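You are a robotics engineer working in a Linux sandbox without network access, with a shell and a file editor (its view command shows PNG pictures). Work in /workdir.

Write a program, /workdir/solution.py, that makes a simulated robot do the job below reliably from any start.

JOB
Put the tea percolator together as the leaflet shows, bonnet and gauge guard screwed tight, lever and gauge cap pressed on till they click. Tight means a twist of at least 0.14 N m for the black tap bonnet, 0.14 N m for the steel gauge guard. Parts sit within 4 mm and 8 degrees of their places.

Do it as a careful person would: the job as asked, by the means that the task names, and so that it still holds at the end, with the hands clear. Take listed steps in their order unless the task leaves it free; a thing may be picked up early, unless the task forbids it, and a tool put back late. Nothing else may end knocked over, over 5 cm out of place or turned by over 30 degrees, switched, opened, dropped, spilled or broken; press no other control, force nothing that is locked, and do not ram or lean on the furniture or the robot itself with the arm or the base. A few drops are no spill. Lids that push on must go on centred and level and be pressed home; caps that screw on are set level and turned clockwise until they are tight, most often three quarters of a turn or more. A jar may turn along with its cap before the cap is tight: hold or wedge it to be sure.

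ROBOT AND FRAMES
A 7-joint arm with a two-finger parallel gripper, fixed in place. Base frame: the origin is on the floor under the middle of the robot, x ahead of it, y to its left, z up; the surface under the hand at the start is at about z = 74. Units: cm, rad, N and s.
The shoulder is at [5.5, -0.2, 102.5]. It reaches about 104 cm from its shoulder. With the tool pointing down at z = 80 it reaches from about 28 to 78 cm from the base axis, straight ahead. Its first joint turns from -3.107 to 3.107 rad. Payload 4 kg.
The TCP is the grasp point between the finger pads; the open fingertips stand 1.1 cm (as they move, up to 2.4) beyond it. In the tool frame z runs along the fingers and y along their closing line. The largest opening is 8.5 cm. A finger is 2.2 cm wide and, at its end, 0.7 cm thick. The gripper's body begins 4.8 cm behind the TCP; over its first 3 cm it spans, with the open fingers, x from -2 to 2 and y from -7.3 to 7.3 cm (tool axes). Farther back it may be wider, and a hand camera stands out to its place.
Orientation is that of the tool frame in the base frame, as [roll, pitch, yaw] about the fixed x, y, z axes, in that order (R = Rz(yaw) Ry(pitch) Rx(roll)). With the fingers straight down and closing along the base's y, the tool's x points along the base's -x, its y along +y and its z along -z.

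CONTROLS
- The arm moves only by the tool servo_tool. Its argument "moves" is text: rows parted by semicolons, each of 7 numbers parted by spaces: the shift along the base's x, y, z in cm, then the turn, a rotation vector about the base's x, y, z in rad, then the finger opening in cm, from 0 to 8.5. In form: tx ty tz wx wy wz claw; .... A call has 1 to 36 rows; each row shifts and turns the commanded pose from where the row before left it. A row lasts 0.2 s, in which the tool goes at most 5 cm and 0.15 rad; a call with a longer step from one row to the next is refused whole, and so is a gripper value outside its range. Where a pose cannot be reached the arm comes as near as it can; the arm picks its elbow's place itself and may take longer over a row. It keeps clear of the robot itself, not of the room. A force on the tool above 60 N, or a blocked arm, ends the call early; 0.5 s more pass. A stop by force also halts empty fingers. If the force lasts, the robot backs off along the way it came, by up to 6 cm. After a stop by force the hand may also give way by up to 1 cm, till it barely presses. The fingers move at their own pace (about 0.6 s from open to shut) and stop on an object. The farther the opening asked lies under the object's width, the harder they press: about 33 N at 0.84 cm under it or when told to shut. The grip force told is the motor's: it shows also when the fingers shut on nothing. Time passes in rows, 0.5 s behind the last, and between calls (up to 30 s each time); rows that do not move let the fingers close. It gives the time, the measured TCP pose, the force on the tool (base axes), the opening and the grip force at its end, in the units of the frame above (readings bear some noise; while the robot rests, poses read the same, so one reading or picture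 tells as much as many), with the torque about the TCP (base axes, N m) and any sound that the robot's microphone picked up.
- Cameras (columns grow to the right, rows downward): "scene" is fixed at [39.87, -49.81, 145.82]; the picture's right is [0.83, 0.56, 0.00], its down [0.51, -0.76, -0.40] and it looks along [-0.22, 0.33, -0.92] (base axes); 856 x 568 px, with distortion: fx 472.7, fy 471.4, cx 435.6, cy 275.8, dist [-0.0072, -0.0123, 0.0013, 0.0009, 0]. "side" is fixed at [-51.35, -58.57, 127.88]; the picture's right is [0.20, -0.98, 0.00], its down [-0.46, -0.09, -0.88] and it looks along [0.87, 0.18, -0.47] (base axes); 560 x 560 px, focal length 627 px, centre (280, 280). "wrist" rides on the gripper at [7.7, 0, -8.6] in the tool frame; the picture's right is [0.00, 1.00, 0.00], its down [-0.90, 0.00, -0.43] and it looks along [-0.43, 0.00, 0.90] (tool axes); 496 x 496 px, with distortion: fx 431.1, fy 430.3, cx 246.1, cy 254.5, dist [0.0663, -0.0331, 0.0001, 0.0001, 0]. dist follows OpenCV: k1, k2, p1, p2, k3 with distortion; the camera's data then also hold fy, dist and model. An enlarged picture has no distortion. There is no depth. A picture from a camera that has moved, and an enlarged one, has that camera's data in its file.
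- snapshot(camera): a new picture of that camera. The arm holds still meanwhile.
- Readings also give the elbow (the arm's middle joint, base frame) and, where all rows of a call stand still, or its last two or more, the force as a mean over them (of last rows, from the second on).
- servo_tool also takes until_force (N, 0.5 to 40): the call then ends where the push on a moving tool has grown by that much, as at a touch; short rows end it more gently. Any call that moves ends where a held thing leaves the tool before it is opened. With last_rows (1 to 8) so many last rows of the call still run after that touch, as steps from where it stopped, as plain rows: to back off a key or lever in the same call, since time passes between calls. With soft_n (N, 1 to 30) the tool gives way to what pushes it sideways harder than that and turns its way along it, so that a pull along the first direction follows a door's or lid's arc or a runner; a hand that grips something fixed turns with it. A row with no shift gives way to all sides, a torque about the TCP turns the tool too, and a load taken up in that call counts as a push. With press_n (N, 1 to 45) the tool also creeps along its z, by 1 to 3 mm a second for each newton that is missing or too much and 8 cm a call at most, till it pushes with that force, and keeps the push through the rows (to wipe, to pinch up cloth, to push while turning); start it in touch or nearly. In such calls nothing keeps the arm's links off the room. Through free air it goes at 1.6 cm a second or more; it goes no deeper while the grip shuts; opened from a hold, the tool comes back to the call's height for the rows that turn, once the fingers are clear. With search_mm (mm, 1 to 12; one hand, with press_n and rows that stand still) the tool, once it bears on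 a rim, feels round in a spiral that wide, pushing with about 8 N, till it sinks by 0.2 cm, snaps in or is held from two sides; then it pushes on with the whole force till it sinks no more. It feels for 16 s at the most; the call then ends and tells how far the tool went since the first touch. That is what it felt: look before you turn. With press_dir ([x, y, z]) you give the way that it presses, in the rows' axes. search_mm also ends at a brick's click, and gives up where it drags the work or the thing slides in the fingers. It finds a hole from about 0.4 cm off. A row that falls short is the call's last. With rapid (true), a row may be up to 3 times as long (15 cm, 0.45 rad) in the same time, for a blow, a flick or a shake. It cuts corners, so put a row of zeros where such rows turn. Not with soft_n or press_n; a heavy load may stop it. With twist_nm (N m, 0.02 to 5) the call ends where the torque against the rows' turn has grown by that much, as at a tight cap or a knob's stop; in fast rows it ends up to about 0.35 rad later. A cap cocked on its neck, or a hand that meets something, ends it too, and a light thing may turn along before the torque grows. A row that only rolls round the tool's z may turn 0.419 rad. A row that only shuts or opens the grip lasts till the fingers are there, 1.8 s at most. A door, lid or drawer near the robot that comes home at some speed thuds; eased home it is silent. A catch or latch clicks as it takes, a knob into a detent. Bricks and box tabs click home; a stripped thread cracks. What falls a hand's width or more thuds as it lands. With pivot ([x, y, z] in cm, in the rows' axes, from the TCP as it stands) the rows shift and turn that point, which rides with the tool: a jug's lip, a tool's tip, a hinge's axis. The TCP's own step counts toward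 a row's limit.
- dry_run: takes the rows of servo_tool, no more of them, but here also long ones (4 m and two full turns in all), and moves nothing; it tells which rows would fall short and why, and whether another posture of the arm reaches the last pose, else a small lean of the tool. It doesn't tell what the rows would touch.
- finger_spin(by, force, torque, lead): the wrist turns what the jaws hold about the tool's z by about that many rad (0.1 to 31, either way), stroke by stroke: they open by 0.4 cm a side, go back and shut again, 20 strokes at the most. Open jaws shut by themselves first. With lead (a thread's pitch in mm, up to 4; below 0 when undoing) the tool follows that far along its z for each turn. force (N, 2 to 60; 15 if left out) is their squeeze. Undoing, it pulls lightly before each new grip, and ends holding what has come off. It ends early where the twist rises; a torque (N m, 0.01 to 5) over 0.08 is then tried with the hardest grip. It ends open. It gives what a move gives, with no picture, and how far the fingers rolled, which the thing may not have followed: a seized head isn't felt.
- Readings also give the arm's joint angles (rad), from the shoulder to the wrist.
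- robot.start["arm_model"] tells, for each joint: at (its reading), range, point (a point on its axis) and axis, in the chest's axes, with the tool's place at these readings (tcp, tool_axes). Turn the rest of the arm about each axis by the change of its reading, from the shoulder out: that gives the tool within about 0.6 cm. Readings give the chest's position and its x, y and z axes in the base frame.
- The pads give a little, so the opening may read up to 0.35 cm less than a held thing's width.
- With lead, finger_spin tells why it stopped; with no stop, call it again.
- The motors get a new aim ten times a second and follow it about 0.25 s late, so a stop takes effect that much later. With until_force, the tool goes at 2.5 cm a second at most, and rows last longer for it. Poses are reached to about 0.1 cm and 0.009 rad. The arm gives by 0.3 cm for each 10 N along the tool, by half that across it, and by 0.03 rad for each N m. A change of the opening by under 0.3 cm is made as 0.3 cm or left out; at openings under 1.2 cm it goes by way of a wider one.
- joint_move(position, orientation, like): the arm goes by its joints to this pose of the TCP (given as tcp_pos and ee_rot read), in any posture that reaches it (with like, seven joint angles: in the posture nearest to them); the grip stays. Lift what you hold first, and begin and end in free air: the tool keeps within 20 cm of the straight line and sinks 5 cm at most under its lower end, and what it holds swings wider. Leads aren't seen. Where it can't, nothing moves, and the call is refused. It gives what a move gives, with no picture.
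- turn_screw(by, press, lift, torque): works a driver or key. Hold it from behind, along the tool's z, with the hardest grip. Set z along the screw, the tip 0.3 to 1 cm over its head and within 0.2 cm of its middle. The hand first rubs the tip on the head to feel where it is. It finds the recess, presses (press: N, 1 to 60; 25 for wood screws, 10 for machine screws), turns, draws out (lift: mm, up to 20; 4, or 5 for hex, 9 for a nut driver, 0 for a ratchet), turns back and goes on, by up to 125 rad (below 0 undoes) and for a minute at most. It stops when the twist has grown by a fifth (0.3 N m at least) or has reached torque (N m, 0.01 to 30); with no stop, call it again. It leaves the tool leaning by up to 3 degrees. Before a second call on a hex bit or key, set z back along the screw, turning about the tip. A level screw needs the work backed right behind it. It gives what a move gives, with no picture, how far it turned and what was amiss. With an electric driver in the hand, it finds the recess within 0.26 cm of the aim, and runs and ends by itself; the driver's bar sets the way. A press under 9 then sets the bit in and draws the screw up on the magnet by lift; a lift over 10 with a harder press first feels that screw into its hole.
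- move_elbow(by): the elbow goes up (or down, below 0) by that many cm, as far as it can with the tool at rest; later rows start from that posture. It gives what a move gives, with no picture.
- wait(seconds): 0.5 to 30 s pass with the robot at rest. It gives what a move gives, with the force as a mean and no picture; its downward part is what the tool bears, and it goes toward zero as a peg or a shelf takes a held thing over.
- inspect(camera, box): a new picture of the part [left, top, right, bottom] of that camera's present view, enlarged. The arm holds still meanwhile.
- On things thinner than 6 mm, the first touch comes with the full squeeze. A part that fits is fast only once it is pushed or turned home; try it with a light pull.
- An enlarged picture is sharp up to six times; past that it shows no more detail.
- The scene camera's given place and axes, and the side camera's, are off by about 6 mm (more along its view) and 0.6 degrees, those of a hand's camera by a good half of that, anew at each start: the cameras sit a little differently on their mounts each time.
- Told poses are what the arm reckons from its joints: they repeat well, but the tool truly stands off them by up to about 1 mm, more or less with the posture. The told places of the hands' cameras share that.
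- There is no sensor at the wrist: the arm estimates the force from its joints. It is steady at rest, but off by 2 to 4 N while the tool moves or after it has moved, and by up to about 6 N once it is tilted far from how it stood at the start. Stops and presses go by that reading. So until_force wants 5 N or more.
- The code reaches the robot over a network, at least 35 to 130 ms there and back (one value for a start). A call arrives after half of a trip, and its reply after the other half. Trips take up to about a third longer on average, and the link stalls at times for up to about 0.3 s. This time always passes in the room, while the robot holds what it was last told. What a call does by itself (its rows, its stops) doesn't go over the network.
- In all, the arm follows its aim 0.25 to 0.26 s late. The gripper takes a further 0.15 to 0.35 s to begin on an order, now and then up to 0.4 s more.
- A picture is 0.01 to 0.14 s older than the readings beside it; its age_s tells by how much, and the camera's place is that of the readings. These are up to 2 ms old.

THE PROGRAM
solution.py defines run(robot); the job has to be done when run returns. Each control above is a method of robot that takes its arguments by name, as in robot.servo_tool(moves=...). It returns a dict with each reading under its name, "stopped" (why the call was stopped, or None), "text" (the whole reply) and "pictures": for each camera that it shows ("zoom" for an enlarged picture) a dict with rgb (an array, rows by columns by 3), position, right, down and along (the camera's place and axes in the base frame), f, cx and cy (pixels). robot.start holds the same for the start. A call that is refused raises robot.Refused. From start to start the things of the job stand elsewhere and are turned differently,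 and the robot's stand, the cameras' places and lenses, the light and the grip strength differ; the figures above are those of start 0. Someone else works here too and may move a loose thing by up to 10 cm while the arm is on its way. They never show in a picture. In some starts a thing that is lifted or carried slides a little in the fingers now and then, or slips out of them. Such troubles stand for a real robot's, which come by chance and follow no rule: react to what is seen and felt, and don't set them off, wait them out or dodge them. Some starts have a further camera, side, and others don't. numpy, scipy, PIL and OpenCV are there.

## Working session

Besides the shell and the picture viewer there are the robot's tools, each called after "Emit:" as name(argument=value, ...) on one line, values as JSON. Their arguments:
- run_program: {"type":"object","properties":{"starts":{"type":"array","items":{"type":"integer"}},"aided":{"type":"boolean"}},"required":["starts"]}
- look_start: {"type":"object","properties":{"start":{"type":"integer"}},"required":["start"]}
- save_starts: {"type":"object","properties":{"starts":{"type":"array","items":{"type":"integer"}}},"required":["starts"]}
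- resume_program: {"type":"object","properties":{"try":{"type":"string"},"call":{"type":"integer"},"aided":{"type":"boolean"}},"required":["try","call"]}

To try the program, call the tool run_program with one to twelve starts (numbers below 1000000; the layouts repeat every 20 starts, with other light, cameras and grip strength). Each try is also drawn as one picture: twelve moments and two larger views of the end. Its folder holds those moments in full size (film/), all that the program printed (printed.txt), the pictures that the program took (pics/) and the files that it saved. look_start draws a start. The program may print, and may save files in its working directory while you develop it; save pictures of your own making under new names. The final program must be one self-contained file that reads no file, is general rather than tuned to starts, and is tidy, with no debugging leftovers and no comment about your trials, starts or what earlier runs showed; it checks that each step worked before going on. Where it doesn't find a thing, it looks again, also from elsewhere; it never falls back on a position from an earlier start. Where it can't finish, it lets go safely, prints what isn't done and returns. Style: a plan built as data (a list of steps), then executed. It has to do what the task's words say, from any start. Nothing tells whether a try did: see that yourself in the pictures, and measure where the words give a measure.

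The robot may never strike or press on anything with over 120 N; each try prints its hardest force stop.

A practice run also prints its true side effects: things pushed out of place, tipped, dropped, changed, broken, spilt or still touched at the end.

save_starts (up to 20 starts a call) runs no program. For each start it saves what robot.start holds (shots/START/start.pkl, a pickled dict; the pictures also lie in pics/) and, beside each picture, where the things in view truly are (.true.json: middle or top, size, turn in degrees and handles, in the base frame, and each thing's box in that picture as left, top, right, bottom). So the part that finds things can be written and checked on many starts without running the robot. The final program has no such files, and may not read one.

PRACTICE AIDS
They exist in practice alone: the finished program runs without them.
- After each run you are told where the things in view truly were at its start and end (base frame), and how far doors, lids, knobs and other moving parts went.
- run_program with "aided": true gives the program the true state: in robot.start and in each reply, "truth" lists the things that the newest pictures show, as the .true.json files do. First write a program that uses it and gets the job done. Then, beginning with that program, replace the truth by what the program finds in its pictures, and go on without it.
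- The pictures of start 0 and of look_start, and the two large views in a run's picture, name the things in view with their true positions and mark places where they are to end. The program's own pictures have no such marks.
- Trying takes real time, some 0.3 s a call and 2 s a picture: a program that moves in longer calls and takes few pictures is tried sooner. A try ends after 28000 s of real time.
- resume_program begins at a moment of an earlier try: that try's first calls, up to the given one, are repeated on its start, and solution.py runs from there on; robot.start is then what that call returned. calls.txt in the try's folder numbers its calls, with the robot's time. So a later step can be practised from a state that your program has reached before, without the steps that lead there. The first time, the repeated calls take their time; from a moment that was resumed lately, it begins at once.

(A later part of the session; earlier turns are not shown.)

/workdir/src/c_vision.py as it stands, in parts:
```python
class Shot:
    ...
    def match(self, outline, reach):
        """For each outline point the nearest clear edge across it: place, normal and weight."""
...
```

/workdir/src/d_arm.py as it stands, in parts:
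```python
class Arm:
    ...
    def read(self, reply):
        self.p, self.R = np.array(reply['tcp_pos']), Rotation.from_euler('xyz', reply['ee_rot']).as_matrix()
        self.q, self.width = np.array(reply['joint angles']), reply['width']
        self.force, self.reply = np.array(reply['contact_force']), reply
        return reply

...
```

View /workdir/pics/m.png

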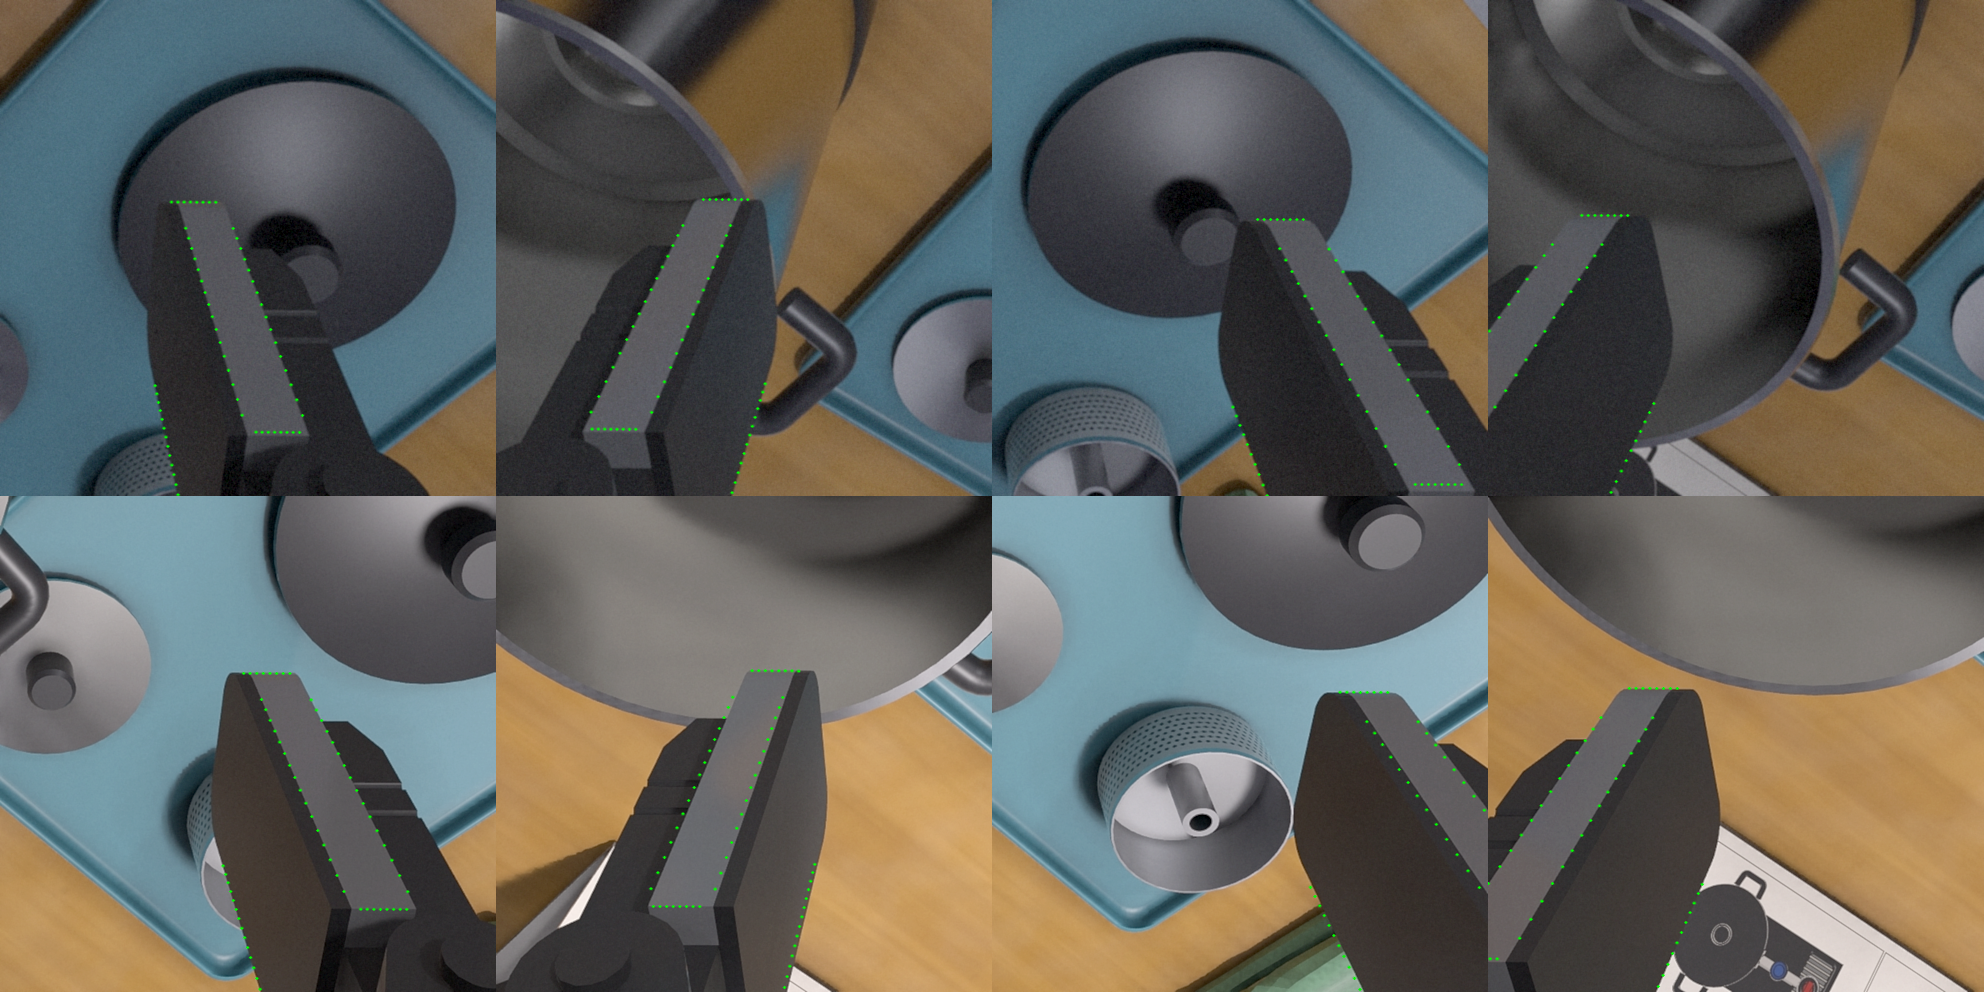

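```bash
cd /workdir; python3 - <<'E'
import re,numpy as np,glob
from collections import defaultdict
S=defaultdict(list); W=defaultdict(list); T=defaultdict(list)
for f in ['runs/014_start0/log.txt']+glob.glob('runs/024_start[5-9]/log.txt'):
    c=defaultdict(int); early=[]
    L=open(f).read().split('\n')
    for i,l in enumerate(L):
        m=re.match(r'examine (.*?) \[.*?\] \[(.*?)\] (\S+) (\S+)',l)
        if m: S[m[1],c[m[1]]].append((float(m[4]),np.hypot(*np.array(m[2].split(),float)[:2]))); c[m[1]]+=1
        m=re.match(r'in hand (.*?) \[.* w (\S+)',l)
        if m: W[m[1]].append(float(m[2]))
        m=re.match(r'stroke (\S+) True (\S+)',l)
        if m and float(m[2])<2.85: early.append(m[2])
        m=re.match(r'touch (.*?) \[(.*?)\] (\S+)',l)
        if m: T[m[1]].append('%.2f%s'%(float(m[2].split()[2])-float(m[3]),'*' if 'stopped' in L[i-1] else ''))
    print(f,'early stops',early)
for n in W:
    print(n.ljust(10),' '.join('%.2f-%.2f(d%.2f)'%(min(s for s,_ in S[n,k]),max(s for s,_ in S[n,k]),max(d for _,d in S[n,k])) for k in range(3) if S[n,k]),'w',min(W[n]),max(W[n]),' '.join(T[n]))
E
grep -h "^hard" runs/024_start[68]/log.txt | cut -c1-120; grep -h "^stroke" runs/024_start8/log.txt | cut -c1-60 | tr '\n' ';'
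```

```text
runs/014_start0/log.txt early stops ['1.963', '1.985', '2.017', '2.07', '2.627']
runs/024_start5/log.txt early stops []
runs/024_start8/log.txt early stops []
runs/024_start9/log.txt early stops []
runs/024_start7/log.txt early stops []
runs/024_start6/log.txt early stops []
drip pan   0.51-0.99(d0.15) 0.69-0.98(d0.28) 0.69-0.98(d0.48) w 5.59 5.63 0.24* -0.03* 0.09* -0.02* -0.02* -0.01*
valve cup  0.49-0.94(d0.17) 0.31-0.95(d0.26) 0.48-0.92(d0.09) w 1.51 1.61 -0.01 0.03* -0.03* 0.01 -0.05 -0.04
plunger    0.50-0.65(d0.13) 0.31-0.63(d0.30) 0.51-0.76(d0.14) w 0.76 0.81 -0.05* -0.07* -0.06* -0.06* 0.07* -0.03*
bonnet     0.40-0.87(d0.16) 0.28-0.78(d0.38) 0.39-0.75(d0.34) w 3.83 3.89 0.08* -0.04* -0.04* -0.02* 0.01* 0.04*
lever      0.29-0.59(d0.13) 0.38-0.62(d0.20) 0.43-0.53(d0.45) w 0.99 1.01 0.21* 2.50* -0.07* 0.11* 0.11* 2.52* 0.10* 0.12*
seal       0.40-0.85(d0.16) 0.28-0.82(d0.13) 0.46-0.71(d0.13) w 1.15 1.21 0.00* -0.07 0.26* -0.10* 0.06* 0.01
guard      0.60-0.83(d0.12) 0.52-0.79(d0.05) 0.47-0.69(d0.10) w 2.03 2.05 -0.00* -0.06* 0.00* -0.02* -0.02* -0.02*
tube       0.46-0.76(d0.08) 0.41-0.70(d0.15) 0.48-0.78(d0.20) w 1.15 1.16 0.02* -0.02* 0.00* -0.03* -0.01* -0.04*
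cap        0.40-0.79(d0.20) 0.28-0.79(d0.32) 0.45-0.80(d0.17) w 2.66 2.74 0.10* 0.00* 0.86* -0.04* 0.11* 0.10* 0.14*
stem       0.48-0.81(d0.11) 0.53-0.81(d0.13) 0.54-0.81(d0.16) w 0.95 0.99 0.01* 0.03* 0.02* 0.03* 0.04* 0.02*
basket     0.52-0.78(d0.11) 0.36-0.82(d0.10) 0.41-0.80(d0.23) w 1.65 1.79 0.00* -0.09* -0.03* -0.08* -0.05* -0.07*
cover      0.41-0.76(d0.10) 0.34-0.69(d0.21) 0.44-0.77(d0.27) w 2.11 2.21 0.03* -0.00* -0.04* -0.02* 0.01* 0.17*
lid        0.37-0.89(d0.19) 0.34-0.88(d0.18) 0.48-0.87(d0.08) w 3.11 3.17 -0.00* 0.01* 0.01* 0.03* 0.05* 0.02*
hard 0.187 False [-0.05, -0.09, 0.43] [-4.3 -0.7 24.4] [ 0.113 -0.011 15.257] 2.23
hard 0.208 False [-0.09, -0.09, 0.3] [-2.7 -0.7 24.6] [ 0.163 -0.001 15.127] 2.2
hard 0.152 True [-0.14, -0.21, 0.04] [-1.6  0.7  3.3] [ 0.223 -0.021 15.007] 2.2
hard 0.029 True [-0.07, -0.35, -0.14] [-2.4  1.6  3.8] [ 0.253 -0.031 14.987] 2.23
hard 0.041 True [-0.04, 0.07, -0.07] [0.3 0.  0.7] [-0.017  0.009 15.357] 2.17
hard 0.018 True [-0.15, -0.03, -0.04] [-0.4  0.6  2.1] [ 0.013  0.009 15.347] 2.17
hard 0.022 True [-0.04, -0.14, 0.13] [-1.1 -0.2  2.5] [ 0.013  0.009 15.337] 2.2
hard 0.037 True [-0.04, -0.19, 0.03] [-1.3  1.1 -0.6] [ 0.013  0.009 15.337] 2.2
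hard 0.068 True [-0.01, -0.07, 0.0] [0.1 0.8 0.3] [ 0.03  -0.011 15.301] 2.18
hard 0.066 True [-0.37, -0.15, -0.04] [-1.1  2.6  0.5] [ 0.08  -0.051 15.301] 2.11
hard 0.028 True [0.13, -0.25, -0.02] [-1.2 -0.5  0.8] [ 0.1   -0.051 15.291] 2.11
hard 0.023 True [-0.22, -0.11, 0.11] [-1.5  0.8  2.3] [ 0.1   -0.061 15.291] 2.18
hard 0.028 True [-0.01, -0.12, -0.18] [0.2 1.3 0.3] [ 0.09  -0.011 15.381] 2.18
hard 0.084 True [-0.07, -0.34, -0.22] [-1.4  1.   0.2] [ 0.14  -0.051 15.381] 2.11
hard 0.038 True [-0.23, -0.21, -0.13] [-0.3  2.1 -1. ] [ 0.14  -0.061 15.381] 2.11
hard 0.016 True [0.11, -0.18, -0.06] [-0.8  0.   0.3] [ 0.15  -0.061 15.371] 2.11
stroke 3.569 False 0.568 0.514 0.22 27.5;stroke 5.404 False 1.428 0.334 0.04 38.3;stroke 5.395 False 2.287 0.084 0.05 38.0;stroke 3.585 False 2.857 0.014 0.06 38.5;stroke 0.297 False 2.905 0.004 0.09 39.1;stroke 0.291 False 2.951 -0.006 0.11 38.7;stroke 0.304 False 2.999 -0.016 0.21 38.7;stroke 0.012 True 3.001 -0.026 0.14 39.2;stroke 0.032 True 3.006 -0.026 0.01 38.3;stroke 0.015 True 3.009 -0.016 0.1 39.0;stroke 2.713 False 0.432 0.571 0.09 38.6;stroke 5.4 False 1.291 0.281 0.11 38.6;stroke 5.399 False 2.151 0.081 0.03 39.0;stroke 4.44 False 2.857 -0.019 0.19 38.9;stroke 0.3 False 2.905 -0.029 -0.01 38.7;stroke 0.299 False 2.953 -0.029 0.03 38.7;stroke 0.295 False 3.0 -0.039 0.2 38.4;stroke 0.134 True 3.021 -0.009 0.02 39.0;stroke 0.292 False 3.067 -0.019 0.27 38.2;stroke 0.293 False 3.114 -0.029 0.28 38.5;stroke 0.304 False 3.162 -0.039 0.14 38.7;
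```

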